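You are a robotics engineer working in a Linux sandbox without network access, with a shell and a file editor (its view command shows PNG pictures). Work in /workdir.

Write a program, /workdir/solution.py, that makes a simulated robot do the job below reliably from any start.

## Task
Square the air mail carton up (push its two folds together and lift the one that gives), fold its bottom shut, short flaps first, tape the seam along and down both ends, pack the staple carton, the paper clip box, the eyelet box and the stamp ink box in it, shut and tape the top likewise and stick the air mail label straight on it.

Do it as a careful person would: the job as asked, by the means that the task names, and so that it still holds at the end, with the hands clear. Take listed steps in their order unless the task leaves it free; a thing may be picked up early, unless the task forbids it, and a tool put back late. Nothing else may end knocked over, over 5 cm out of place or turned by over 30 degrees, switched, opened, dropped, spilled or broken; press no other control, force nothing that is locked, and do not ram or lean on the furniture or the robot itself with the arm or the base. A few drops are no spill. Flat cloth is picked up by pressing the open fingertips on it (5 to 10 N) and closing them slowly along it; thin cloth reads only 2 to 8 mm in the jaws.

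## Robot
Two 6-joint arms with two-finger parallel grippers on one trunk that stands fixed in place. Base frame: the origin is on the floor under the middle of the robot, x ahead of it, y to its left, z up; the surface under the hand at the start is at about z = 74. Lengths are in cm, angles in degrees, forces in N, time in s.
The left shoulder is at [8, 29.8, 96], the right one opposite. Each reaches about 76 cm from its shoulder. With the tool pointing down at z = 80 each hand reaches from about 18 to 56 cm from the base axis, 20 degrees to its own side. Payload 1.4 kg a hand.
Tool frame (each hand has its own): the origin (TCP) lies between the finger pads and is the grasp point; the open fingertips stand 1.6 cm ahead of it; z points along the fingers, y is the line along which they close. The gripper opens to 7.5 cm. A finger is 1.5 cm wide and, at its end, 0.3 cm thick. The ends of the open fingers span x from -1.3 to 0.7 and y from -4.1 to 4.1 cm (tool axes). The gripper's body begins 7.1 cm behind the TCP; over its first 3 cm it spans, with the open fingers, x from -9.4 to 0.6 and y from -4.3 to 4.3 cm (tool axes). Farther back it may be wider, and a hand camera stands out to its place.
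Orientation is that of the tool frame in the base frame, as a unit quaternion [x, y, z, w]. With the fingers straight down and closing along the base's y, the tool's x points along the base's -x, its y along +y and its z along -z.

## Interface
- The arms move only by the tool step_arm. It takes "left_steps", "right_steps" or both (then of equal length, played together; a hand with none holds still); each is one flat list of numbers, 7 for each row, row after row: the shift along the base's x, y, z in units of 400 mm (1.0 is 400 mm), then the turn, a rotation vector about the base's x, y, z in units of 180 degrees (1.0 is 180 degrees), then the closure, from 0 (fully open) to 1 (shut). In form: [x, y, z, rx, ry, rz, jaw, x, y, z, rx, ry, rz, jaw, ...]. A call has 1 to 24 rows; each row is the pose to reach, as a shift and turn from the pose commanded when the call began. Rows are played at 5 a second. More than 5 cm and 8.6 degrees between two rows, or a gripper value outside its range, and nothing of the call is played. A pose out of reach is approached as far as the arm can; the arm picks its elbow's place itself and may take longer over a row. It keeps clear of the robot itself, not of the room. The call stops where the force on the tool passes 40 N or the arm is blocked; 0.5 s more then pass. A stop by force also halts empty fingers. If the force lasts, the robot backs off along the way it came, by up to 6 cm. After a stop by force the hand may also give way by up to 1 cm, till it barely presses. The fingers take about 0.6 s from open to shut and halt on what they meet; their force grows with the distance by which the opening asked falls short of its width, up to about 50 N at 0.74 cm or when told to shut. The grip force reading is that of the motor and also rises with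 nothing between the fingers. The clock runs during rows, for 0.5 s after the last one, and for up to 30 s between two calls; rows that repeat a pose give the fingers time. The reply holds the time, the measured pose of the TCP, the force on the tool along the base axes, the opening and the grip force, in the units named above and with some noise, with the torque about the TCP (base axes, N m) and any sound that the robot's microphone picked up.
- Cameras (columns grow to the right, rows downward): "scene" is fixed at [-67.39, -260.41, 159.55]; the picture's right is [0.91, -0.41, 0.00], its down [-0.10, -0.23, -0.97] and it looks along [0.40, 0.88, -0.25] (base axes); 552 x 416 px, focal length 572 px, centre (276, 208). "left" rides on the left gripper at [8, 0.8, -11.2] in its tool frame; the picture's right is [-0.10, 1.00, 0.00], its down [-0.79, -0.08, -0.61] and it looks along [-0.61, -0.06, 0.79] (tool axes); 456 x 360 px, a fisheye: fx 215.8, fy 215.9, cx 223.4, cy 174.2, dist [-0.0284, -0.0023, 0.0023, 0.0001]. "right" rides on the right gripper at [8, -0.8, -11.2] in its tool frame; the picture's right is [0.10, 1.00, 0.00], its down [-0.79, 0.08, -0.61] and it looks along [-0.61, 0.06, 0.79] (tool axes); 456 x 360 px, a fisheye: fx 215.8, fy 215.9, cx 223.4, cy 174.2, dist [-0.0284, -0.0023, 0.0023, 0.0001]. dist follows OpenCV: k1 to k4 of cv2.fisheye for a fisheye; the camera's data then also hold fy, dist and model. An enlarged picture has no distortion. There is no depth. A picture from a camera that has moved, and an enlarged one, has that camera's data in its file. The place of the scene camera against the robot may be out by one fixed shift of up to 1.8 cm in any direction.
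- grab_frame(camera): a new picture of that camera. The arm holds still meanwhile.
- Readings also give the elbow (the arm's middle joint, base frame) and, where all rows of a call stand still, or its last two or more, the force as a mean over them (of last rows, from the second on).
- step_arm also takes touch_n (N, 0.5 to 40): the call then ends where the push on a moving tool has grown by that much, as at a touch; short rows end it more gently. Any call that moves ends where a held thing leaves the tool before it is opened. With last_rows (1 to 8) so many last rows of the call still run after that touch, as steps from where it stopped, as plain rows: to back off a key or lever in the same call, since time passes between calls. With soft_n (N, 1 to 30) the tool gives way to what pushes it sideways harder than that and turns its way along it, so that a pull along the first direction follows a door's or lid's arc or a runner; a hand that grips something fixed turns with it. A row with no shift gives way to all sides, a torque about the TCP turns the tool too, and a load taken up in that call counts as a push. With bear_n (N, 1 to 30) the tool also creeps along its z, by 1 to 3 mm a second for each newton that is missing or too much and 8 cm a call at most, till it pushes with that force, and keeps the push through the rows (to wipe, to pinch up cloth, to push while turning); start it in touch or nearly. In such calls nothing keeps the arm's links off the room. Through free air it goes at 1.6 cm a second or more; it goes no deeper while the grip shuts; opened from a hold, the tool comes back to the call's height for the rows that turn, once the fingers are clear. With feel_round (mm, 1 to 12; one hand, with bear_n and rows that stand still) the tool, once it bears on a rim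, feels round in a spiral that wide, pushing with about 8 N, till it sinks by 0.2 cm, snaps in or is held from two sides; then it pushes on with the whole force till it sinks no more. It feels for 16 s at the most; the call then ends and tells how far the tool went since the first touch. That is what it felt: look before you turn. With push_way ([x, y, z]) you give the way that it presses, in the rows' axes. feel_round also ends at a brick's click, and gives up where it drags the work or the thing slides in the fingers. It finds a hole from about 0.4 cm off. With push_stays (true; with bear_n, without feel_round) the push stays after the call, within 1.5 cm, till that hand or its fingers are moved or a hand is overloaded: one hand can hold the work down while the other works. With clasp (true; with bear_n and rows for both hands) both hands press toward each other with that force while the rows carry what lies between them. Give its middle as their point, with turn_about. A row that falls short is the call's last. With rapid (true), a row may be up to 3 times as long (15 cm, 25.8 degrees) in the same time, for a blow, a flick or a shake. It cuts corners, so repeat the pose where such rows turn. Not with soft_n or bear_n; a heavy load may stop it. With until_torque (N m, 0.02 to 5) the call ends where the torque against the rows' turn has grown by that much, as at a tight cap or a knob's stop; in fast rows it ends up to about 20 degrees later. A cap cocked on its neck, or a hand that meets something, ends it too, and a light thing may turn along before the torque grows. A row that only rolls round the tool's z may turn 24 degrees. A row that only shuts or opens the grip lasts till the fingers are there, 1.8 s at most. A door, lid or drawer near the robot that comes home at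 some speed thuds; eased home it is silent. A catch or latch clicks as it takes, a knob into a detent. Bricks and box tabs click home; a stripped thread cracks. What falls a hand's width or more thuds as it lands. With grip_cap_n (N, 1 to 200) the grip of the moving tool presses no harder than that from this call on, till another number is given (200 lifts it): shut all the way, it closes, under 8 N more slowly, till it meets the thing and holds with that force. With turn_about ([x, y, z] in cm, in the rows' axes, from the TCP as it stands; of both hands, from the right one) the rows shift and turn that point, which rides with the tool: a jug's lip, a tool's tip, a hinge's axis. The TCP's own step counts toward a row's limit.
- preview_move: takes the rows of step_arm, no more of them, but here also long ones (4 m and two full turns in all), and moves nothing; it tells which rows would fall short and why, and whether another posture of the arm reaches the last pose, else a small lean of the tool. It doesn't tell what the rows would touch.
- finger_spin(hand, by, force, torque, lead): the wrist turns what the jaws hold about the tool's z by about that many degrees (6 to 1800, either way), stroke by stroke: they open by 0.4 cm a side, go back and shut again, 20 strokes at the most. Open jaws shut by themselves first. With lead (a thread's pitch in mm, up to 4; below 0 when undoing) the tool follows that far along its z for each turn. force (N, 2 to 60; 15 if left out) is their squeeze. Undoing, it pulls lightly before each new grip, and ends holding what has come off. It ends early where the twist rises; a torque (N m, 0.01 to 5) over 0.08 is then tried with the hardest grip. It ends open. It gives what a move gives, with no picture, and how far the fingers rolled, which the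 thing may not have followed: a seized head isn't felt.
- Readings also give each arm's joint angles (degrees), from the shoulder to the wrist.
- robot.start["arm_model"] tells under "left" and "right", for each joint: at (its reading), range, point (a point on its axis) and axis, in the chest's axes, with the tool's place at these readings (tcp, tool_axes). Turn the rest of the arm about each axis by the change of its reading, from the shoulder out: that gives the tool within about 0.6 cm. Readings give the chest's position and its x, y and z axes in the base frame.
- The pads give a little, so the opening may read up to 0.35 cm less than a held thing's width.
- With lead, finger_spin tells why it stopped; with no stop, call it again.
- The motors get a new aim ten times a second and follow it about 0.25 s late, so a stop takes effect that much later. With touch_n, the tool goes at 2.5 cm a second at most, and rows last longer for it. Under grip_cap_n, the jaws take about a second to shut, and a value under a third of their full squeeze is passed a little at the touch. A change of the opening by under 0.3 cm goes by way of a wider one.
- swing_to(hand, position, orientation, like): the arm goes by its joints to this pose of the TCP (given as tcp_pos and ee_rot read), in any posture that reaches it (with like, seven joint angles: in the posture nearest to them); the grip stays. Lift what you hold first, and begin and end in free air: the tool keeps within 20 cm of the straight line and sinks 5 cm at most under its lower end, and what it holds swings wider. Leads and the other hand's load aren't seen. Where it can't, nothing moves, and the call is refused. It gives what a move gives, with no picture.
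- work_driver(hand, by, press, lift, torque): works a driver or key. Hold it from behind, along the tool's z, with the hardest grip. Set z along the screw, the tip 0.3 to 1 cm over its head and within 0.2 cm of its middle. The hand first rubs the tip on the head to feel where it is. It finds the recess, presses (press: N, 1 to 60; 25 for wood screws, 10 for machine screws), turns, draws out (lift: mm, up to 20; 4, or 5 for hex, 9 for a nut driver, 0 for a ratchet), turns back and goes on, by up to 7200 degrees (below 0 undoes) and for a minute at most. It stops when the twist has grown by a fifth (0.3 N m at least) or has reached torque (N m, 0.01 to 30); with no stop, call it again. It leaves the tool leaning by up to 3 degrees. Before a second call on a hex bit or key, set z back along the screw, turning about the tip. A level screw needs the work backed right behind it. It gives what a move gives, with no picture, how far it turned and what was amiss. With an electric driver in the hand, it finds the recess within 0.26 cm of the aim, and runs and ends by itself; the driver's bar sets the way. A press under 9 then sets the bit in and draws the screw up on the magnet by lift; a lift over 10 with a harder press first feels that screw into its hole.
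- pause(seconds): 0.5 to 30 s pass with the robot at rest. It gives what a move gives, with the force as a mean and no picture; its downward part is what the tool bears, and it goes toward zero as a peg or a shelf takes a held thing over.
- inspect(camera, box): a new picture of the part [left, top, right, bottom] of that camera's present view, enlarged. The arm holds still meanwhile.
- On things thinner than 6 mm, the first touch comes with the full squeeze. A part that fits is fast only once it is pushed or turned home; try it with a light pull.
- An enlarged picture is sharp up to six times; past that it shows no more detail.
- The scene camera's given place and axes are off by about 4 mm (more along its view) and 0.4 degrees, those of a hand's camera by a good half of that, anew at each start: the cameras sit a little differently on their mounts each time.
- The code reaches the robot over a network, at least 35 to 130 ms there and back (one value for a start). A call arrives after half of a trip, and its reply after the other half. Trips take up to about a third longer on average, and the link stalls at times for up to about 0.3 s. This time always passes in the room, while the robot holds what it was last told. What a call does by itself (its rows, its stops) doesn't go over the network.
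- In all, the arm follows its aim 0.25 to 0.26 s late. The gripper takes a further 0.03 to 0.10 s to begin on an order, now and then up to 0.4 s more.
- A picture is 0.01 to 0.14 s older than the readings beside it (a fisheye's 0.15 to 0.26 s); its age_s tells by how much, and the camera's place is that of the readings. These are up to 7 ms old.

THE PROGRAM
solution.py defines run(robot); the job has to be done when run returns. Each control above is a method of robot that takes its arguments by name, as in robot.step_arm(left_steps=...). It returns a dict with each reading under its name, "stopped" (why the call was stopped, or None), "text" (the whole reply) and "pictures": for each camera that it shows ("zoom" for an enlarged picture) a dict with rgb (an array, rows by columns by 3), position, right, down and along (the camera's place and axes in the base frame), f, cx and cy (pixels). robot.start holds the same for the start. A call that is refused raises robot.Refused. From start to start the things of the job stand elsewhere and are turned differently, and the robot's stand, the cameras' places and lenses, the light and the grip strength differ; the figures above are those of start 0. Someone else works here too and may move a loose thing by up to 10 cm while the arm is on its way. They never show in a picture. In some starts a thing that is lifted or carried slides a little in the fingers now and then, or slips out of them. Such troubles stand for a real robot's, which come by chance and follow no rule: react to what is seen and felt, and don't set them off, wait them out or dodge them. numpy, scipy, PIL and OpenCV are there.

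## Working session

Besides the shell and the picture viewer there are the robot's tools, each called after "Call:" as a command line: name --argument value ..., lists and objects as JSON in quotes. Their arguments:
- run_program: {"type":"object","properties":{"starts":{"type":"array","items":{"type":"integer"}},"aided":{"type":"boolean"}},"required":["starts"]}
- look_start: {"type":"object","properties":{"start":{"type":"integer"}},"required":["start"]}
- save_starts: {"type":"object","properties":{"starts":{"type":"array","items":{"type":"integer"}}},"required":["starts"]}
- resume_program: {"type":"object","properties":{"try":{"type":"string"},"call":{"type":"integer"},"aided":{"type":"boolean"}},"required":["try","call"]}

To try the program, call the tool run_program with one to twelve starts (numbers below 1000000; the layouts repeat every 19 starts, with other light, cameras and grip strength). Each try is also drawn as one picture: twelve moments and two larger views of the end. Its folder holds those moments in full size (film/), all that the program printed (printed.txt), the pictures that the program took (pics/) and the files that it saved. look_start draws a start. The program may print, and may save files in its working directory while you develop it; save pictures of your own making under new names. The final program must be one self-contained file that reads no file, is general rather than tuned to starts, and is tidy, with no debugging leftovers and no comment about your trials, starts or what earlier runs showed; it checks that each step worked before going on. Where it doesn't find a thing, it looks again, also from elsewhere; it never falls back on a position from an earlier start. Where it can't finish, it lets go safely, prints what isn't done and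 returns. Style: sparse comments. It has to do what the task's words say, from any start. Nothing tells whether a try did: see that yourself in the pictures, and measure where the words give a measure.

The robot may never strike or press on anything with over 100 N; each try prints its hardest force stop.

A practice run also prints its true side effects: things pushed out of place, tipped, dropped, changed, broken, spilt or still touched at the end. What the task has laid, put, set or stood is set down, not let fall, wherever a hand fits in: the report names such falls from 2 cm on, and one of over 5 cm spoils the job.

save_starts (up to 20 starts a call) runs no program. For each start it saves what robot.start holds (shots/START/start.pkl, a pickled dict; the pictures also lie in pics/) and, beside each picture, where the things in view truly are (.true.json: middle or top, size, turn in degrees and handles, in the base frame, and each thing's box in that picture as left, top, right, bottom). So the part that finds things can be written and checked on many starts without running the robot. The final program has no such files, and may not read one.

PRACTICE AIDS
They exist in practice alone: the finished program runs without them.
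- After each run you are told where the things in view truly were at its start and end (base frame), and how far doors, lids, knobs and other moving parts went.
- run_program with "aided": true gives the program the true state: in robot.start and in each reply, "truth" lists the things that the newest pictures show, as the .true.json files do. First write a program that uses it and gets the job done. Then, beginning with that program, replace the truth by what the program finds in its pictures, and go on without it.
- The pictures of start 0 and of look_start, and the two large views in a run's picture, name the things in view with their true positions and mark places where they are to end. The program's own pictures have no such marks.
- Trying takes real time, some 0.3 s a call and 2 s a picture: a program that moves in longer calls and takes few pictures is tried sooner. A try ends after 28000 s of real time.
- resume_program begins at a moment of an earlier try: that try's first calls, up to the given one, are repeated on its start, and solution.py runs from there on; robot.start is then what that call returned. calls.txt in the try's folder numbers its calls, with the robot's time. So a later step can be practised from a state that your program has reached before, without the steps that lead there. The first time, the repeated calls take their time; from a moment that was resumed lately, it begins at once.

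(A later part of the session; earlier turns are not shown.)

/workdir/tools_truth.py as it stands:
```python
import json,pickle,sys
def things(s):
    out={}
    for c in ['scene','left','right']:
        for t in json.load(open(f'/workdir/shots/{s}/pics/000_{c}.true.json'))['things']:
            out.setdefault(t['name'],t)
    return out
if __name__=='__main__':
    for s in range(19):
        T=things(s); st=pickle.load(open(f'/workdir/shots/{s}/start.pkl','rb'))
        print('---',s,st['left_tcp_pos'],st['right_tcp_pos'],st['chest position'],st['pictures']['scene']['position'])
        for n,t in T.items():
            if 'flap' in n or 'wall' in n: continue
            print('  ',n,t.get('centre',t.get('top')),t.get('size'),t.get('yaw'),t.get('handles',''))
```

View /workdir/pics/m_scene.png

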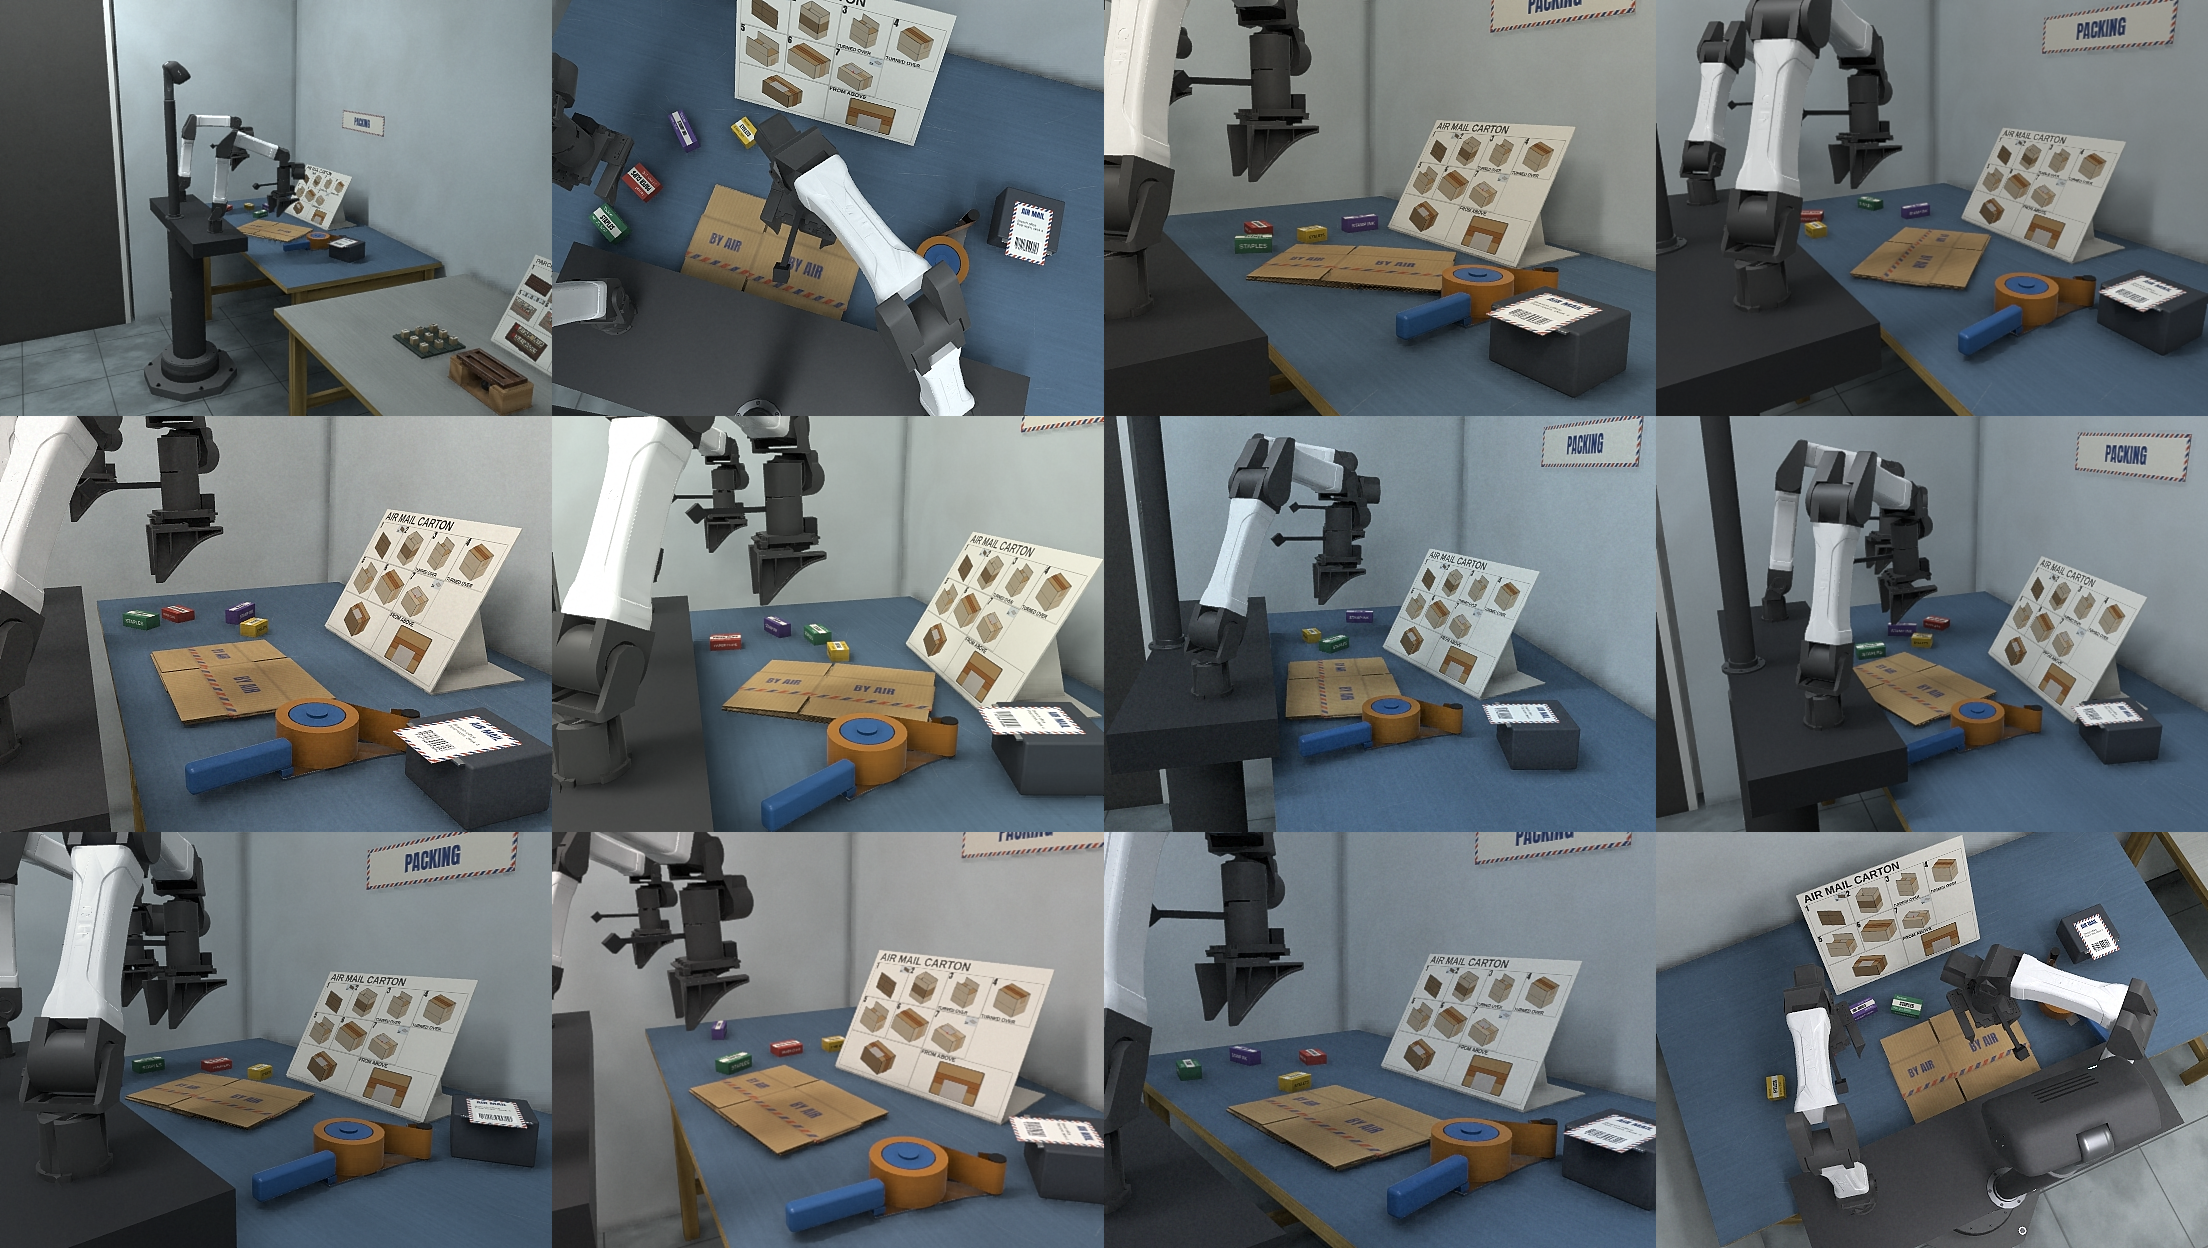

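View /workdir/pics/m_hand.png

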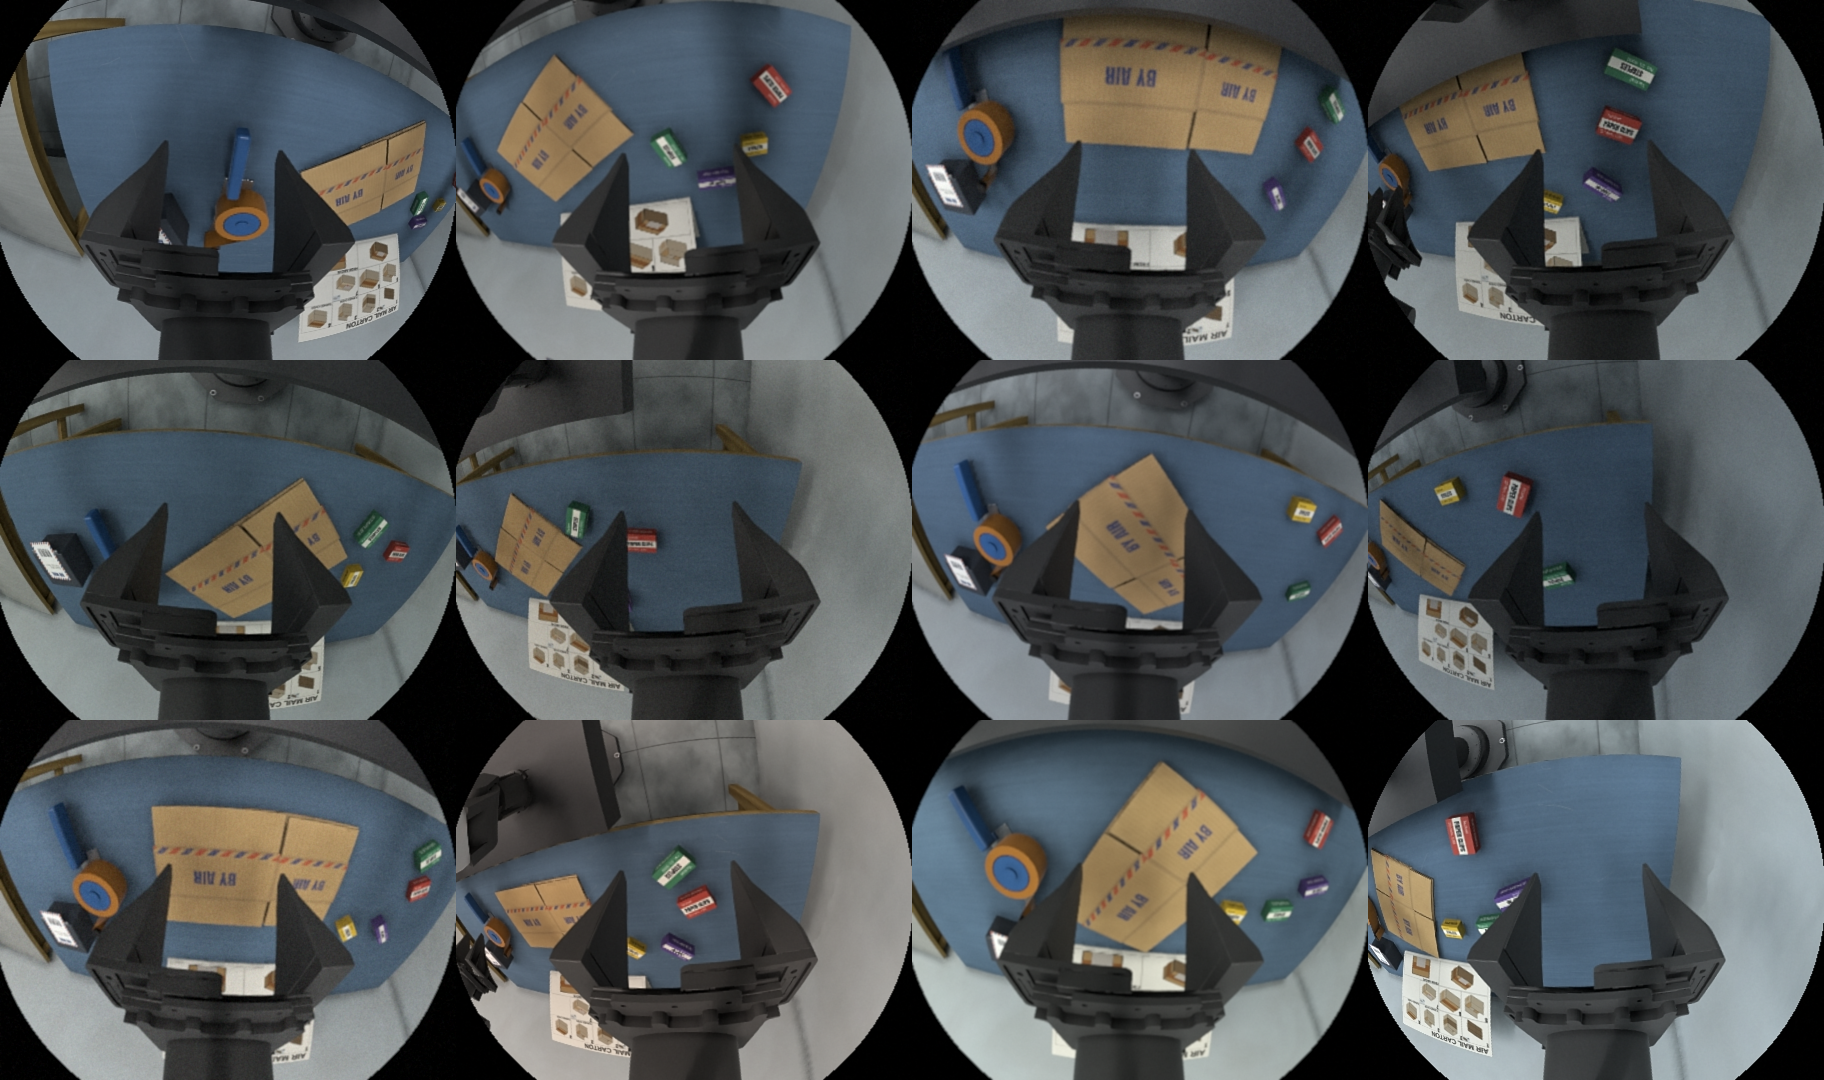

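```bash
cd /workdir; cat > solution.py <<'E'
import json
def run(robot):
    print(robot.start.get('truth'))
    for box in ([330,85,530,275],[370,95,450,155],[430,105,520,175],[345,140,445,205],[335,185,470,260],[180,270,430,390],[390,285,552,416],[140,215,340,315],[130,20,260,175],[60,40,160,130]):
        r=robot.inspect(camera='scene',box=box)
        print(r['text'], r['pictures'].keys(), r['pictures']['zoom']['rgb'].shape)
    print([a for a in dir(robot)])
E
```

```text
(no output)
```

Call:
run_program --starts '[4]' --aided true

```text
start 4: the program ran to its end; ended at 1 s after 10 calls; force stops 0; side effects: none; picture: runs/002_start4/film.png
truly, at the start (base frame, cm): staple carton middle [28.8, 49.4, 75.5], turned -51.0 degrees; air mail carton inside top [35.5, 17.0, 81.3], turned -90.0 degrees; paper clip box middle [38.0, 52.9, 75.2], turned 113.0 degrees; eyelet box middle [51.8, 34.5, 75.4], turned 41.0 degrees; stamp ink box middle [52.1, 46.6, 75.7], turned -137.0 degrees; air mail label middle [53.5, -35.0, 81.5], turned -90.0 degrees; air mail carton back bottom flap middle [31.4, 3.0, 75.1], turned to 0.0 degrees (shut 90.0, open 0.0); air mail carton right bottom flap middle [31.8, -0.5, 74.4], turned to -0.0 degrees (shut 90.0, open 0.0); air mail carton back wall middle [40.0, 3.0, 75.1], turned to 178.0 degrees (shut 90.0, open 0.0); air mail carton front bottom flap middle [31.4, 17.0, 74.2], turned to 0.0 degrees (shut 90.0, open 0.0); air mail carton right wall middle [40.0, -0.5, 74.4], turned to 2.0 degrees (shut 90.0, open 0.0); air mail carton left bottom flap middle [31.8, 20.5, 74.8], turned to 0.0 degrees (shut 90.0, open 0.0); air mail carton left wall middle [40.0, 20.5, 74.8], turned to 2.0 degrees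 (shut 90.0, open 0.0); air mail carton back top flap middle [48.6, 3.0, 75.1], turned to 0.0 degrees (shut 90.0, open 0.0); air mail carton front top flap middle [48.6, 17.0, 74.2], turned to 0.0 degrees (shut 90.0, open 0.0); air mail carton left top flap middle [48.2, 20.5, 74.8], turned to 0.0 degrees (shut 90.0, open 0.0)
truly, at the end (base frame, cm): staple carton middle [28.8, 49.4, 75.5], turned -51.0 degrees; air mail carton inside top [35.5, 17.0, 81.3], turned -90.0 degrees; paper clip box middle [38.0, 52.9, 75.2], turned 113.0 degrees; eyelet box middle [51.8, 34.5, 75.4], turned 41.0 degrees; stamp ink box middle [52.1, 46.6, 75.7], turned -137.0 degrees; air mail label middle [53.5, -35.0, 81.5], turned -90.0 degrees; air mail carton back bottom flap middle [31.4, 3.0, 75.1], turned to 0.0 degrees (shut 90.0, open 0.0); air mail carton right bottom flap middle [31.8, -0.5, 74.4], turned to -0.0 degrees (shut 90.0, open 0.0); air mail carton back wall middle [40.0, 3.0, 75.1], turned to 178.0 degrees (shut 90.0, open 0.0); air mail carton front bottom flap middle [31.4, 17.0, 74.2], turned to 0.0 degrees (shut 90.0, open 0.0); air mail carton right wall middle [40.0, -0.5, 74.4], turned to 2.0 degrees (shut 90.0, open 0.0); air mail carton left bottom flap middle [31.8, 20.5, 74.8], turned to 0.0 degrees (shut 90.0, open 0.0); air mail carton left wall middle [40.0, 20.5, 74.8], turned to 2.0 degrees (shut 90.0, open 0.0); air mail carton back top flap middle [48.6, 3.0, 75.1], turned to 0.0 degrees (shut 90.0, open 0.0); air mail carton front top flap middle [48.6, 17.0, 74.2], turned to 0.0 degrees (shut 90.0, open 0.0); air mail carton left top flap middle [48.2, 20.5, 74.8], turned to 0.0 degrees (shut 90.0, open 0.0)
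truly, parts that move: air mail carton back bottom flap turns from 90 (shut) to 0 (open) degrees: 0 at the start, 0 to 0 on the way, 0 at the end; air mail carton right bottom flap turns from 90 (shut) to 0 (open) degrees: -0 at the start, -0 to -0 on the way, -0 at the end; air mail carton back wall turns from 90 (shut) to 0 (open) degrees: 178 at the start, 178 to 178 on the way, 178 at the end; air mail carton front bottom flap turns from 90 (shut) to 0 (open) degrees: 0 at the start, 0 to 0 on the way, 0 at the end; air mail carton right wall turns from 90 (shut) to 0 (open) degrees: 2 at the start, 2 to 2 on the way, 2 at the end; air mail carton left bottom flap turns from 90 (shut) to 0 (open) degrees: 0 at the start, 0 to 0 on the way, 0 at the end; air mail carton left wall turns from 90 (shut) to 0 (open) degrees: 2 at the start, 2 to 2 on the way, 2 at the end; air mail carton back top flap turns from 90 (shut) to 0 (open) degrees: 0 at the start, 0 to 0 on the way, 0 at the end
90.0, 0.0]}, {'name': 'air mail carton right wall', 'centre': [40.0, -0.5, 74.4], 'moves': 'turns', 'axis': [-1.0, 0.0, 0.0], 'pivot': [40.0, 6.5, 74.3], 'now': 2.0, 'shut_open': [90.0, 0.0]}, {'name': 'air mail carton left bottom flap', 'centre': [31.8, 20.5, 74.8], 'handles': [[29.0, 18.3, 74.9]], 'moves': 'turns', 'axis': [0.0, -1.0, 0.03], 'pivot': [35.3, 20.5, 74.8], 'now': 0.0, 'shut_open': [90.0, 0.0]}, {'name': 'air mail carton left wall', 'centre': [40.0, 20.5, 74.8], 'moves': 'turns', 'axis': [-1.0, 0.0, 0.0], 'pivot': [40.0, 13.5, 74.9], 'now': 2.0, 'shut_open': [90.0, 0.0]}, {'name': 'air mail carton back top flap', 'centre': [48.6, 3.0, 75.1], 'handles': [[51.4, 3.0, 75.1]], 'moves': 'turns', 'axis': [0.0, 1.0, 0.0], 'pivot': [45.1, 3.0, 75.1], 'now': 0.0, 'shut_open': [90.0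, 0.0]}, {'name': 'air mail carton front top flap', 'centre': [48.6, 17.0, 74.2], 'handles': [[51.4, 17.0, 74.2]], 'moves': 'turns', 'axis': [0.0, -1.0, 0.0], 'pivot': [45.1, 17.0, 74.2], 'now': 0.0, 'shut_open': [90.0, 0.0]}, {'name': 'air mail carton left top flap', 'centre': [48.2, 20.5, 74.8], 'handles': [[51.0, 20.5, 74.8]], 'moves': 'turns', 'axis': [0.0, 1.0, -0.03], 'pivot': [44.7, 20.5, 74.8], 'now': 0.0, 'shut_open': [90.0, 0.0]}]
2.19 times; it has an f, cx and cy of its own dict_keys(['zoom']) (416, 552, 3)
6.90 times; it has an f, cx and cy of its own dict_keys(['zoom']) (416, 552, 3)
5.94 times; it has an f, cx and cy of its own dict_keys(['zoom']) (416, 552, 3)
5.52 times; it has an f, cx and cy of its own dict_keys(['zoom']) (416, 552, 3)
4.09 times; it has an f, cx and cy of its own dict_keys(['zoom']) (416, 552, 3)
2.21 times; it has an f, cx and cy of its own dict_keys(['zoom']) (416, 552, 3)
3.18 times; it has an f, cx and cy of its own dict_keys(['zoom']) (416, 552, 3)
2.76 times; it has an f, cx and cy of its own dict_keys(['zoom']) (416, 552, 3)
2.68 times; it has an f, cx and cy of its own dict_keys(['zoom']) (416, 552, 3)
4.62 times; it has an f, cx and cy of its own dict_keys(['zoom']) (416, 552, 3)
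['Refused', '__class__', '__delattr__', '__dict__', '__dir__', '__doc__', '__eq__', '__firstlineno__', '__format__', '__ge__', '__getattr__', '__getattribute__', '__getstate__', '__gt__', '__hash__', '__init__', '__init_subclass__', '__le__', '__lt__', '__module__', '__ne__', '__new__', '__reduce__', '__reduce_ex__', '__repr__', '__setattr__', '__sizeof__', '__static_attributes__', '__str__', '__subclasshook__', '__weakref__', '_answer', '_n', 'start']
```

```bash
cd /workdir; ls -R runs/002_start4 | head -60; cat runs/002_start4/calls.txt; cat > mont.py <<'E'
import sys
from PIL import Image, ImageDraw
def mont(files,out,cols=3,scale=1.0):
    ims=[Image.open(f).convert('RGB') for f in files]
    w=int(max(m.width for m in ims)*scale);h=int(max(m.height for m in ims)*scale)
    rows=(len(ims)+cols-1)//cols
    W=Image.new('RGB',(w*cols,h*rows))
    for i,m in enumerate(ims):
        m=m.resize((int(m.width*scale),int(m.height*scale)),Image.LANCZOS)
        ImageDraw.Draw(m).text((3,3),files[i].split('/')[-1],fill=(255,255,0))
        W.paste(m,((i%cols)*w,(i//cols)*h))
    W.save(out)
if __name__=='__main__':
    mont(sys.argv[4:],sys.argv[1],int(sys.argv[2]),float(sys.argv[3]))
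E
python3 mont.py pics/m.png 3 1.2 $(ls runs/002_start4/pics/*zoom*.png | head -9)
```

```text
runs/002_start4:
calls.txt
film
film.png
pics
printed.txt
solution.py

runs/002_start4/film:
00_0s.png
01_0s.png
02_0s.png
03_0s.png
04_0s.png
05_0s.png
06_1s.png
07_1s.png
08_1s.png
09_1s.png
10_1s.png
11_1s.png

runs/002_start4/pics:
000_left.json
000_left.png
000_right.json
000_right.png
000_scene.json
000_scene.png
001_zoom.json
001_zoom.png
002_zoom.json
002_zoom.png
003_zoom.json
003_zoom.png
004_zoom.json
004_zoom.png
005_zoom.json
005_zoom.png
006_zoom.json
006_zoom.png
007_zoom.json
007_zoom.png
008_zoom.json
008_zoom.png
009_zoom.json
009_zoom.png
010_zoom.json
010_zoom.png
1 0.1 s inspect
2 0.1 s inspect
3 0.2 s inspect
4 0.3 s inspect
5 0.4 s inspect
6 0.4 s inspect
7 0.5 s inspect
8 0.6 s inspect
9 0.7 s inspect
10 0.8 s inspect
```

View /workdir/pics/m.png

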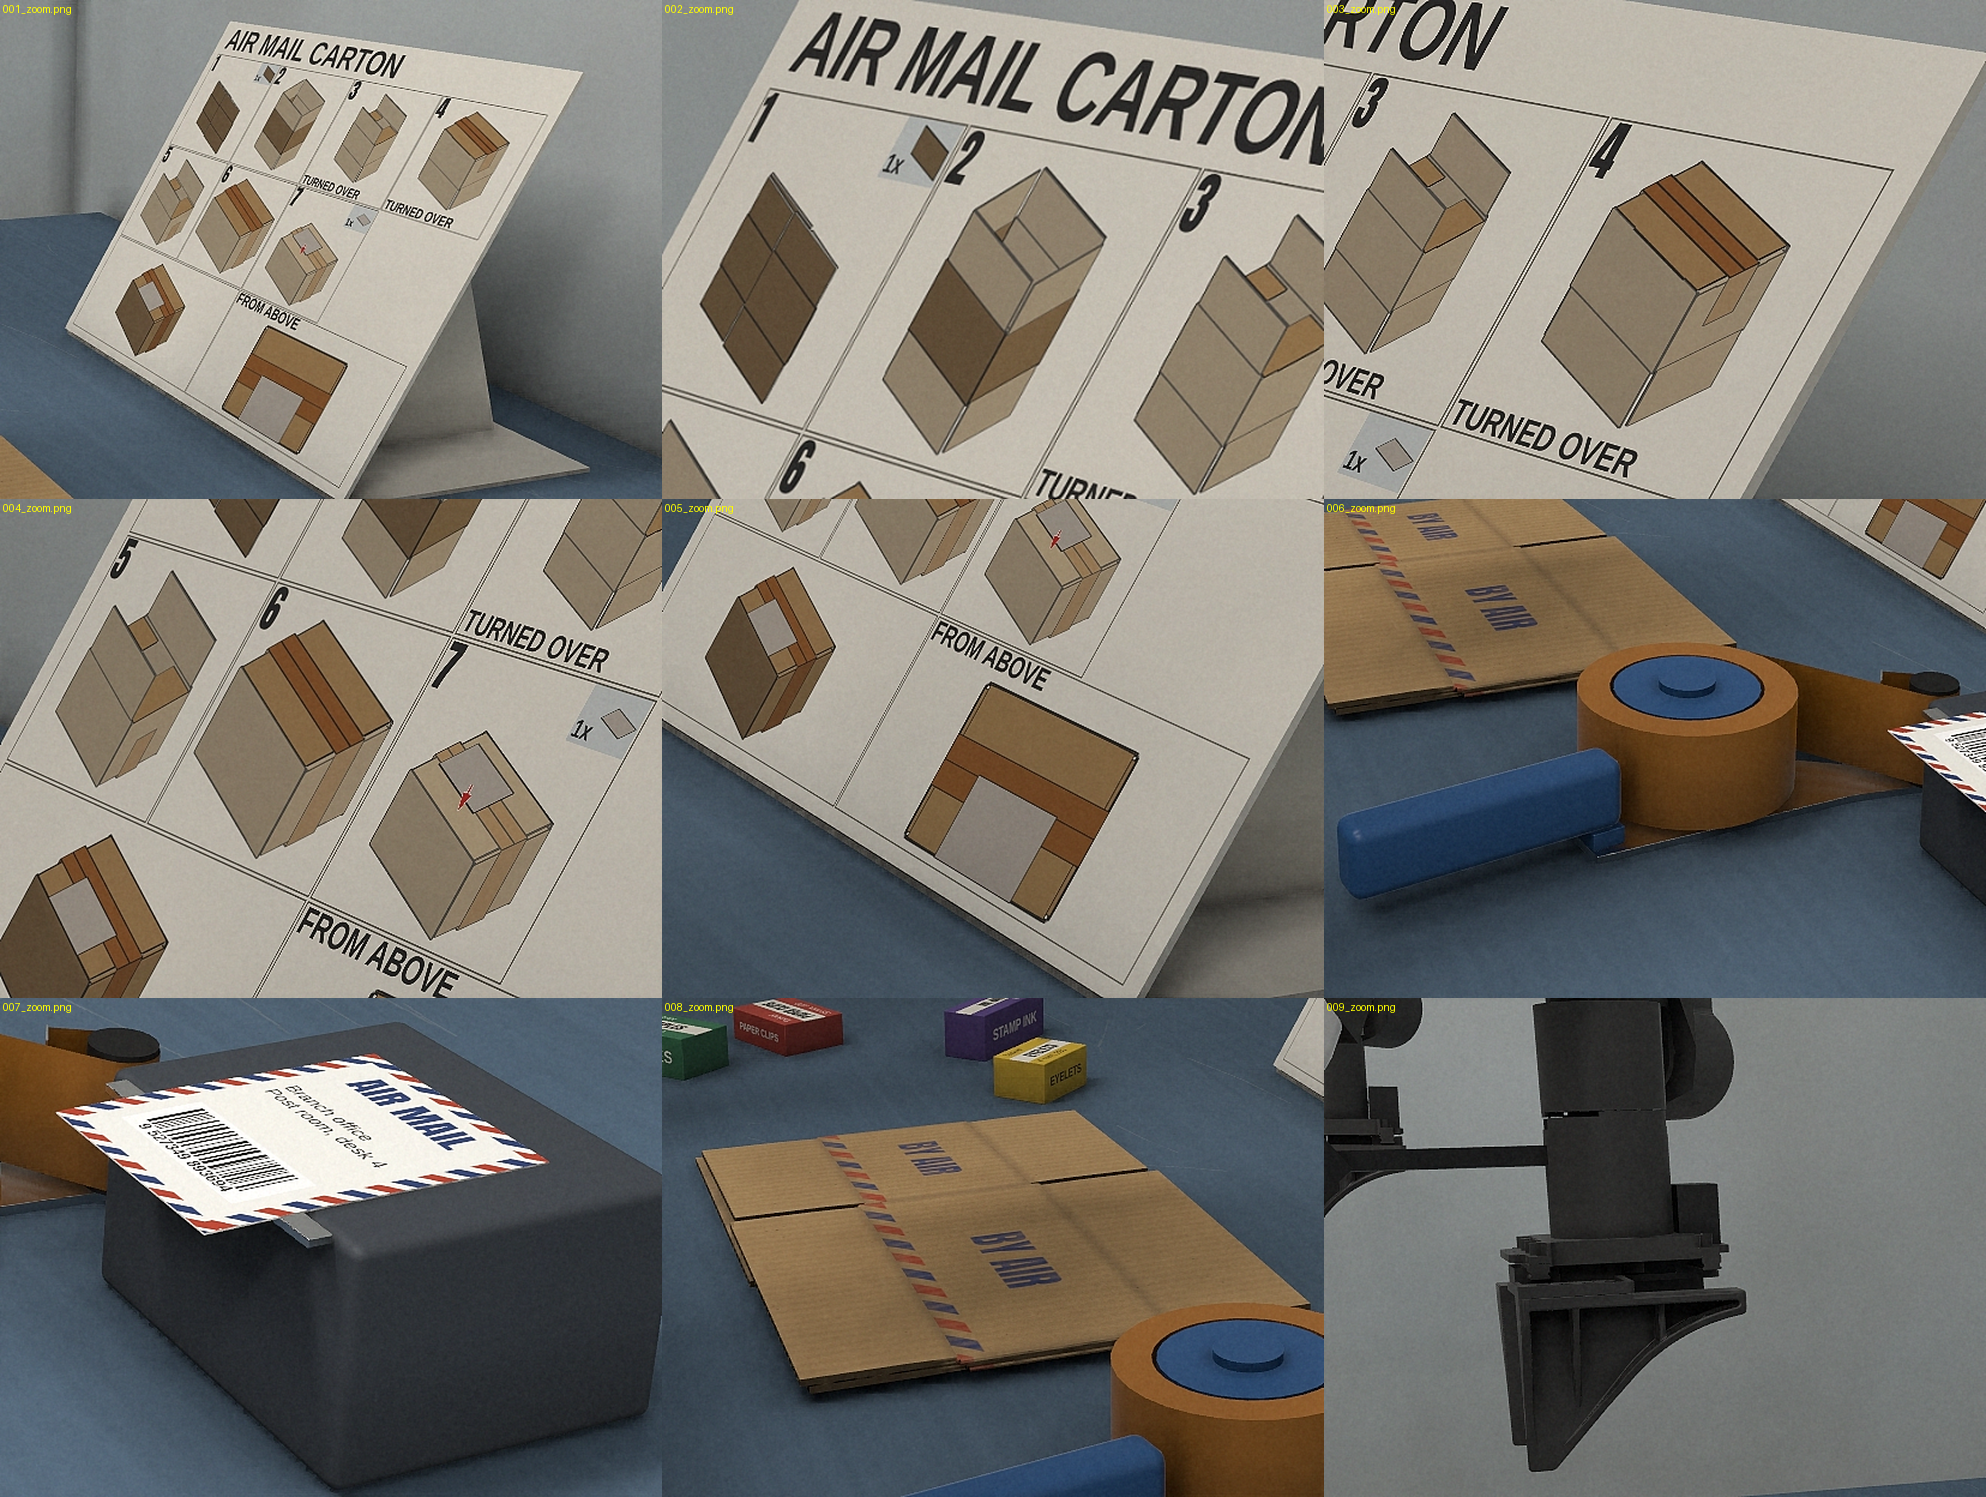

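```bash
cd /workdir; mkdir -p dev
cat > dev/kin.py <<'E'
import numpy as np, pickle
from scipy.spatial.transform import Rotation as Rot
np.set_printoptions(precision=2,suppress=True,linewidth=160)
st=pickle.load(open('/workdir/shots/0/start.pkl','rb'))
def fk_model(m,q):
    R=np.eye(3);t=np.zeros(3);pts=[];axs=[]
    for p,a,a0,qq in zip(m['point'],m['axis'],m['at'],q):
        p=np.array(p);a=np.array(a)
        pts.append(R@p+t);axs.append(R@a)
        if np.linalg.norm(a)<.5: continue
        Q=Rot.from_rotvec(a/np.linalg.norm(a)*np.radians(qq-a0)).as_matrix()
        t=R@(p-Q@p)+t;R=R@Q
    return R@np.array(m['tcp'])+t, R@np.array(m['tool_axes']).T, np.array(pts), np.array(axs)
if __name__=='__main__':
  for s in (0,3):
    st=pickle.load(open(f'/workdir/shots/{s}/start.pkl','rb'))
    for h in ('left','right'):
        print(h)
        for x in fk_model(st['arm_model'][h],[0,0,0,90,0,90,0]): print(x)
E
python3 dev/kin.py
cat > solution.py <<'E'
import json,time
import numpy as np
def run(robot):
    def show(r,t0):
        print('T',round(time.time()-t0,2), list(r['pictures'].keys())); print(r['text']); print([k for k in r])
    t0=time.time(); r=robot.step_arm(right_steps=[0,-0.1,0,0,0,0,0, 0,-0.2,0,0,0,0,0, 0,-.3,0,0,0,0,0]); show(r,t0)
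    t0=time.time(); r=robot.step_arm(right_steps=sum([[0.01*i,-0.02*i,0,0,0,0,0] for i in range(1,25)],[])); show(r,t0)
    t0=time.time(); r=robot.pause(seconds=2); show(r,t0)
    t0=time.time(); r=robot.grab_frame(camera='right'); show(r,t0)
    t0=time.time(); r=robot.preview_move(right_steps=[0,0,1,0,0,0,0]); show(r,t0)
    t0=time.time(); r=robot.inspect(camera='right',box=[120,60,330,260]); show(r,t0)
    print({k:v for k,v in r['pictures']['zoom'].items() if k!='rgb'})
    t0=time.time(); r=robot.step_arm(left_steps=sum([[0,0,-0.1*i,0,0,0,1] for i in range(1,9)],[]),touch_n=8); show(r,t0)
    t0=time.time(); r=robot.step_arm(left_steps=[0,0,0,0,0,0,1]); show(r,t0)
    import os
    print(os.getcwd(), os.listdir('.'), os.cpu_count())
E
```

```text
left
[56.52 29.99 28.  ]
[[ 0.  0.  1.]
 [-0.  1. -0.]
 [-1. -0.  0.]]
[[ 6.   30.   -4.09]
 [ 8.   29.99  0.  ]
 [ 8.   29.99  0.  ]
 [ 7.99 30.   26.4 ]
 [32.49 30.   32.4 ]
 [39.89 30.   36.35]
 [43.42 30.   32.4 ]]
[[ 0.  0. -1.]
 [ 0.  1.  0.]
 [ 0.  0.  0.]
 [ 0.  1.  0.]
 [ 0.  1.  0.]
 [-0.  0.  1.]
 [-1.  0. -0.]]
right
[ 56.54 -30.    28.  ]
[[ 0.  0.  1.]
 [-0.  1. -0.]
 [-1. -0. -0.]]
[[  6.   -30.    -4.09]
 [  8.   -30.     0.  ]
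 [  8.   -30.     0.  ]
 [  8.   -29.99  26.4 ]
 [ 32.51 -30.    32.4 ]
 [ 39.91 -30.    36.35]
 [ 43.44 -30.    32.39]]
[[ 0.  0.  1.]
 [-0.  1.  0.]
 [ 0.  0.  0.]
 [-0.  1. -0.]
 [-0.  1.  0.]
 [ 0.  0. -1.]
 [ 1. -0. -0.]]
left
[56.53 30.   28.  ]
[[ 0. -0.  1.]
 [ 0.  1.  0.]
 [-1. -0.  0.]]
[[ 6.   30.   -4.09]
 [ 8.   30.    0.  ]
 [ 8.   30.    0.  ]
 [ 8.   30.   26.4 ]
 [32.5  29.99 32.4 ]
 [39.9  30.   36.35]
 [43.43 30.   32.4 ]]
[[ 0.  0. -1.]
 [ 0.  1.  0.]
 [ 0.  0.  0.]
 [ 0.  1.  0.]
 [ 0.  1.  0.]
 [-0.  0.  1.]
 [-1. -0. -0.]]
right
[ 56.53 -30.    27.99]
[[ 0.  0.  1.]
 [-0.  1. -0.]
 [-1. -0.  0.]]
[[  6.   -30.    -4.09]
 [  8.   -29.99   0.  ]
 [  8.   -29.99   0.  ]
 [  8.   -29.99  26.4 ]
 [ 32.5  -30.    32.4 ]
 [ 39.9  -30.    36.36]
 [ 43.43 -30.    32.4 ]]
[[ 0.  0.  1.]
 [ 0.  1.  0.]
 [ 0.  0.  0.]
 [ 0.  1. -0.]
 [ 0.  1.  0.]
 [ 0. -0. -1.]
 [ 1. -0.  0.]]
```

Call:
run_program --starts '[4]' --aided true

```text
start 4: the program ran to its end; ended at 22 s after 8 calls; force stops 0; side effects: none; picture: runs/003_start4/film.png
truly, at the start (base frame, cm): staple carton middle [28.8, 49.4, 75.5], turned -51.0 degrees; air mail carton inside top [35.5, 17.0, 81.3], turned -90.0 degrees; paper clip box middle [38.0, 52.9, 75.2], turned 113.0 degrees; eyelet box middle [51.8, 34.5, 75.4], turned 41.0 degrees; stamp ink box middle [52.1, 46.6, 75.7], turned -137.0 degrees; air mail label middle [53.5, -35.0, 81.5], turned -90.0 degrees; air mail carton back bottom flap middle [31.4, 3.0, 75.1], turned to 0.0 degrees (shut 90.0, open 0.0); air mail carton right bottom flap middle [31.8, -0.5, 74.4], turned to -0.0 degrees (shut 90.0, open 0.0); air mail carton back wall middle [40.0, 3.0, 75.1], turned to 178.0 degrees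 (shut 90.0, open 0.0); air mail carton front bottom flap middle [31.4, 17.0, 74.2], turned to 0.0 degrees (shut 90.0, open 0.0); air mail carton right wall middle [40.0, -0.5, 74.4], turned to 2.0 degrees (shut 90.0, open 0.0); air mail carton left bottom flap middle [31.8, 20.5, 74.8], turned to 0.0 degrees (shut 90.0, open 0.0); air mail carton left wall middle [40.0, 20.5, 74.8], turned to 2.0 degrees (shut 90.0, open 0.0); air mail carton back top flap middle [48.6, 3.0, 75.1], turned to 0.0 degrees (shut 90.0, open 0.0); air mail carton front top flap middle [48.6, 17.0, 74.2], turned to 0.0 degrees (shut 90.0, open 0.0); air mail carton left top flap middle [48.2, 20.5, 74.8], turned to 0.0 degrees (shut 90.0, open 0.0)
truly, at the end (base frame, cm): staple carton middle [28.8, 49.4, 75.5], turned -51.0 degrees; air mail carton inside top [35.5, 17.0, 81.3], turned -90.0 degrees; paper clip box middle [38.0, 52.9, 75.2], turned 113.0 degrees; eyelet box middle [51.8, 34.5, 75.4], turned 41.0 degrees; stamp ink box middle [52.1, 46.6, 75.7], turned -137.0 degrees; air mail label middle [53.5, -35.0, 81.5], turned -90.0 degrees; blue tape gun middle [39.9, -21.6, 76.9], turned 10.0 degrees; label feeder middle [56.1, -35.0, 77.7], turned -90.0 degrees; air mail carton right wall middle [40.0, -0.5, 74.4], turned to 2.0 degrees (shut 90.0, open 0.0); air mail carton right bottom flap middle [31.8, -0.5, 74.4], turned to -0.0 degrees (shut 90.0, open 0.0); air mail carton right top flap middle [48.2, -0.5, 74.4], turned to -0.0 degrees (shut 90.0, open 0.0); air mail carton left bottom flap middle [31.8, 20.5, 74.8], turned to 0.0 degrees (shut 90.0, open 0.0); air mail carton back wall middle [40.0, 3.0, 75.1], turned to 178.0 degrees (shut 90.0, open 0.0); air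 mail carton back bottom flap middle [31.4, 3.0, 75.1], turned to 0.0 degrees (shut 90.0, open 0.0); air mail carton back top flap middle [48.6, 3.0, 75.1], turned to 0.0 degrees (shut 90.0, open 0.0); air mail carton front bottom flap middle [31.4, 17.0, 74.2], turned to 0.0 degrees (shut 90.0, open 0.0)
truly, parts that move: air mail carton back bottom flap turns from 90 (shut) to 0 (open) degrees: 0 at the start, 0 to 0 on the way, 0 at the end; air mail carton right bottom flap turns from 90 (shut) to 0 (open) degrees: -0 at the start, -0 to -0 on the way, -0 at the end; air mail carton back wall turns from 90 (shut) to 0 (open) degrees: 178 at the start, 178 to 178 on the way, 178 at the end; air mail carton front bottom flap turns from 90 (shut) to 0 (open) degrees: 0 at the start, 0 to 0 on the way, 0 at the end; air mail carton right wall turns from 90 (shut) to 0 (open) degrees: 2 at the start, 2 to 2 on the way, 2 at the end; air mail carton left bottom flap turns from 90 (shut) to 0 (open) degrees: 0 at the start, 0 to 0 on the way, 0 at the end; air mail carton left wall turns from 90 (shut) to 0 (open) degrees: 2 at the start, 2 to 2 on the way, 2 at the end; air mail carton back top flap turns from 90 (shut) to 0 (open) degrees: 0 at the start, 0 to 0 on the way, 0 at the end
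]
left_elbow: [13.92, 42.99, 118.79]
right_tcp_pos: [36.5, -26.24, 95.86]
right_ee_rot: [-0.002, 1.0, -0.002, 0.009]
right_force: [1.0, 0.2, 0.1]
right_wrist_torque: [0.0, -0.01, 0.03]
right_gripper_width: 7.5
right_grasp_force: 0.1
right_joint angles: [6.4, 16.5, 0.0, 90.4, 72.1, 90.4, 6.2]
right_elbow: [15.39, -28.9, 121.29]
left joints allow a turn about the tool's z of: [60.0, -80.0]
chest position: [0.01, -0.0, 95.99]
chest axes: [[1.0, 0.0, 0.0], [0.0, 1.0, 0.0], [0.0, 0.0, 1.0]]
stopped in row 8 (left hand): the force on the tool changed by as much as was asked; the commanded pose now lies on the row's line, as far along as the tool got
['stopped', 'text', 'time_s', 'left_tcp_pos', 'left_ee_rot', 'left_force', 'left_wrist_torque', 'left_gripper_width', 'left_grasp_force', 'left_joint angles', 'left_elbow', 'right_tcp_pos', 'right_ee_rot', 'right_force', 'right_wrist_torque', 'right_gripper_width', 'right_grasp_force', 'right_joint angles', 'right_elbow', "left joints allow a turn about the tool's z of", 'chest position', 'chest axes', 'stopped in row 8 (left hand)', 'truth', 'pictures']
T 1.35 []
time_s: 22.3
left_tcp_pos: [15.84, 53.88, 72.83]
left_ee_rot: [-0.002, 1.0, 0.009, -0.004]
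left_force: [-0.9, 1.2, 0.3]
left_mean force: [0.06, 0.39, -0.06]
left_wrist_torque: [-0.01, -0.01, 0.0]
left_gripper_width: 0.0
left_grasp_force: 40.4
left_joint angles: [-58.6, 30.1, 0.0, 134.5, 14.8, 91.0, -58.5]
left_elbow: [13.92, 42.99, 118.79]
right_tcp_pos: [36.5, -26.24, 95.86]
right_ee_rot: [-0.002, 1.0, -0.002, 0.009]
right_force: [-0.6, -0.2, -1.0]
right_mean force: [-0.13, -0.02, 0.0]
right_wrist_torque: [0.01, -0.01, 0.02]
right_gripper_width: 7.5
right_grasp_force: 0.0
right_joint angles: [6.4, 16.5, 0.0, 90.4, 72.1, 90.4, 6.2]
right_elbow: [15.39, -28.9, 121.29]
left joints allow a turn about the tool's z of: [60.0, -80.0]
chest position: [0.01, -0.0, 95.99]
chest axes: [[1.0, 0.0, 0.0], [0.0, 1.0, 0.0], [0.0, 0.0, 1.0]]
['stopped', 'text', 'time_s', 'left_tcp_pos', 'left_ee_rot', 'left_force', 'left_mean force', 'left_wrist_torque', 'left_gripper_width', 'left_grasp_force', 'left_joint angles', 'left_elbow', 'right_tcp_pos', 'right_ee_rot', 'right_force', 'right_mean force', 'right_wrist_torque', 'right_gripper_width', 'right_grasp_force', 'right_joint angles', 'right_elbow', "left joints allow a turn about the tool's z of", 'chest position', 'chest axes', 'truth', 'pictures']
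/workdir/runs/003_start4 ['.link', 'solution.py', 'printed.txt', 'pics'] 2
```

```bash
cd /workdir; cat runs/003*/printed.txt | grep -v -e elbow -e chest | cut -c1-400; cat runs/003*/calls.txt; ls runs/003*/pics
```

```text
T 1.11 []
time_s: 1.2
left_tcp_pos: [15.83, 53.83, 100.48]
left_ee_rot: [0.0, 1.0, 0.006, -0.003]
left_force: [-1.0, 0.0, -0.2]
left_wrist_torque: [0.05, 0.02, -0.03]
left_gripper_width: 7.5
left_grasp_force: 0.0
left_joint angles: [-58.7, 0.9, 0.0, 98.1, 80.5, 90.7, -58.7]
right_tcp_pos: [26.98, -6.85, 95.64]
right_ee_rot: [-0.002, 1.0, -0.002, 0.003]
right_force: [1.4, 2.3, -0.2]
right_wrist_torque: [-0.05, 0.03, -0.01]
right_gripper_width: 7.5
right_grasp_force: 0.1
right_joint angles: [42.6, 15.7, 0.0, 91.9, 72.2, 90.4, 42.4]
right joints allow a turn about the tool's z of: [70.0, -170.0]
T 4.04 []
time_s: 6.5
left_tcp_pos: [15.83, 53.83, 100.48]
left_ee_rot: [0.0, 1.0, 0.006, -0.003]
left_force: [-0.3, -0.2, -0.3]
left_wrist_torque: [0.0, 0.01, 0.0]
left_gripper_width: 7.5
left_grasp_force: 0.1
left_joint angles: [-58.7, 0.9, 0.0, 98.1, 80.5, 90.7, -58.7]
right_tcp_pos: [36.38, -26.22, 95.81]
right_ee_rot: [-0.002, 1.0, -0.003, 0.008]
right_force: [-1.5, -0.8, -1.4]
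right_wrist_torque: [0.02, -0.05, -0.02]
right_gripper_width: 7.5
right_grasp_force: 0.1
right_joint angles: [6.4, 16.4, 0.0, 90.6, 72.2, 90.4, 6.2]
right joints allow a turn about the tool's z of: [110.0, -130.0]
T 2.09 []
time_s: 9.1
left_tcp_pos: [15.83, 53.83, 100.48]
left_ee_rot: [0.0, 1.0, 0.006, -0.003]
left_force: [-0.3, 0.5, 0.8]
left_mean force: [0.08, 0.0, 0.15]
left_wrist_torque: [0.01, 0.02, 0.0]
left_gripper_width: 7.5
left_grasp_force: 0.1
left_joint angles: [-58.7, 0.9, 0.0, 98.1, 80.5, 90.7, -58.7]
right_tcp_pos: [36.41, -26.22, 95.81]
right_ee_rot: [-0.002, 1.0, -0.003, 0.008]
right_force: [-1.3, -0.6, -0.5]
right_mean force: [-1.57, 0.11, -0.73]
right_wrist_torque: [-0.04, 0.0, 0.0]
right_gripper_width: 7.5
right_grasp_force: 0.0
right_joint angles: [6.4, 16.4, 0.0, 90.5, 72.2, 90.4, 6.2]
T 1.03 ['right']
taken
['stopped', 'text', 'taken', 'truth', 'pictures']
T 0.22 []
right hand would fall short: row 1 (row 1: joint 4 at its end (1 is at the shoulder); short by 33.5 cm and 0.0 degrees; no clear posture reaches the last pose from here)
['stopped', 'text', 'right hand would fall short', 'truth', 'pictures']
T 0.89 ['zoom']
1.74 times; it has an f, cx and cy of its own
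['stopped', 'text', '1.74 times; it has an f, cx and cy of its own', 'truth', 'pictures']
{'position': array([ 28.3 , -27.01, 106.9 ]), 'right': array([-0.1006,  0.9949, -0.0056]), 'down': array([0.7769, 0.082 , 0.6242]), 'along': array([ 0.6215,  0.0585, -0.7812]), 'f': 376.3, 'cx': 223.6, 'cy': 264.1, 'age_s': 0.211}
T 9.25 []
time_s: 21.5
left_tcp_pos: [15.81, 53.92, 72.84]
left_ee_rot: [-0.002, 1.0, 0.01, -0.005]
left_force: [-0.5, 0.6, -0.7]
left_wrist_torque: [-0.02, 0.01, -0.03]
left_gripper_width: 0.0
left_grasp_force: 40.4
left_joint angles: [-58.7, 30.1, 0.0, 134.5, 14.8, 91.1, -58.5]
right_tcp_pos: [36.5, -26.24, 95.86]
right_ee_rot: [-0.002, 1.0, -0.002, 0.009]
right_force: [1.0, 0.2, 0.1]
right_wrist_torque: [0.0, -0.01, 0.03]
right_gripper_width: 7.5
right_grasp_force: 0.1
right_joint angles: [6.4, 16.5, 0.0, 90.4, 72.1, 90.4, 6.2]
left joints allow a turn about the tool's z of: [60.0, -80.0]
stopped in row 8 (left hand): the force on the tool changed by as much as was asked; the commanded pose now lies on the row's line, as far along as the tool got
T 1.35 []
time_s: 22.3
left_tcp_pos: [15.84, 53.88, 72.83]
left_ee_rot: [-0.002, 1.0, 0.009, -0.004]
left_force: [-0.9, 1.2, 0.3]
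left_mean force: [0.06, 0.39, -0.06]
left_wrist_torque: [-0.01, -0.01, 0.0]
left_gripper_width: 0.0
left_grasp_force: 40.4
left_joint angles: [-58.6, 30.1, 0.0, 134.5, 14.8, 91.0, -58.5]
right_tcp_pos: [36.5, -26.24, 95.86]
right_ee_rot: [-0.002, 1.0, -0.002, 0.009]
right_force: [-0.6, -0.2, -1.0]
right_mean force: [-0.13, -0.02, 0.0]
right_wrist_torque: [0.01, -0.01, 0.02]
right_gripper_width: 7.5
right_grasp_force: 0.0
right_joint angles: [6.4, 16.5, 0.0, 90.4, 72.1, 90.4, 6.2]
left joints allow a turn about the tool's z of: [60.0, -80.0]
/workdir/runs/003_start4 ['.link', 'solution.py', 'printed.txt', 'pics'] 2
1 1.2 s step_arm
2 6.5 s step_arm
3 9.1 s pause
4 9.2 s grab_frame
5 9.2 s preview_move
6 9.3 s inspect
7 21.5 s step_arm
8 22.3 s step_arm
000_left.json
000_left.png
000_right.json
000_right.png
000_scene.json
000_scene.png
005_right.json
005_right.png
007_zoom.json
007_zoom.png
```

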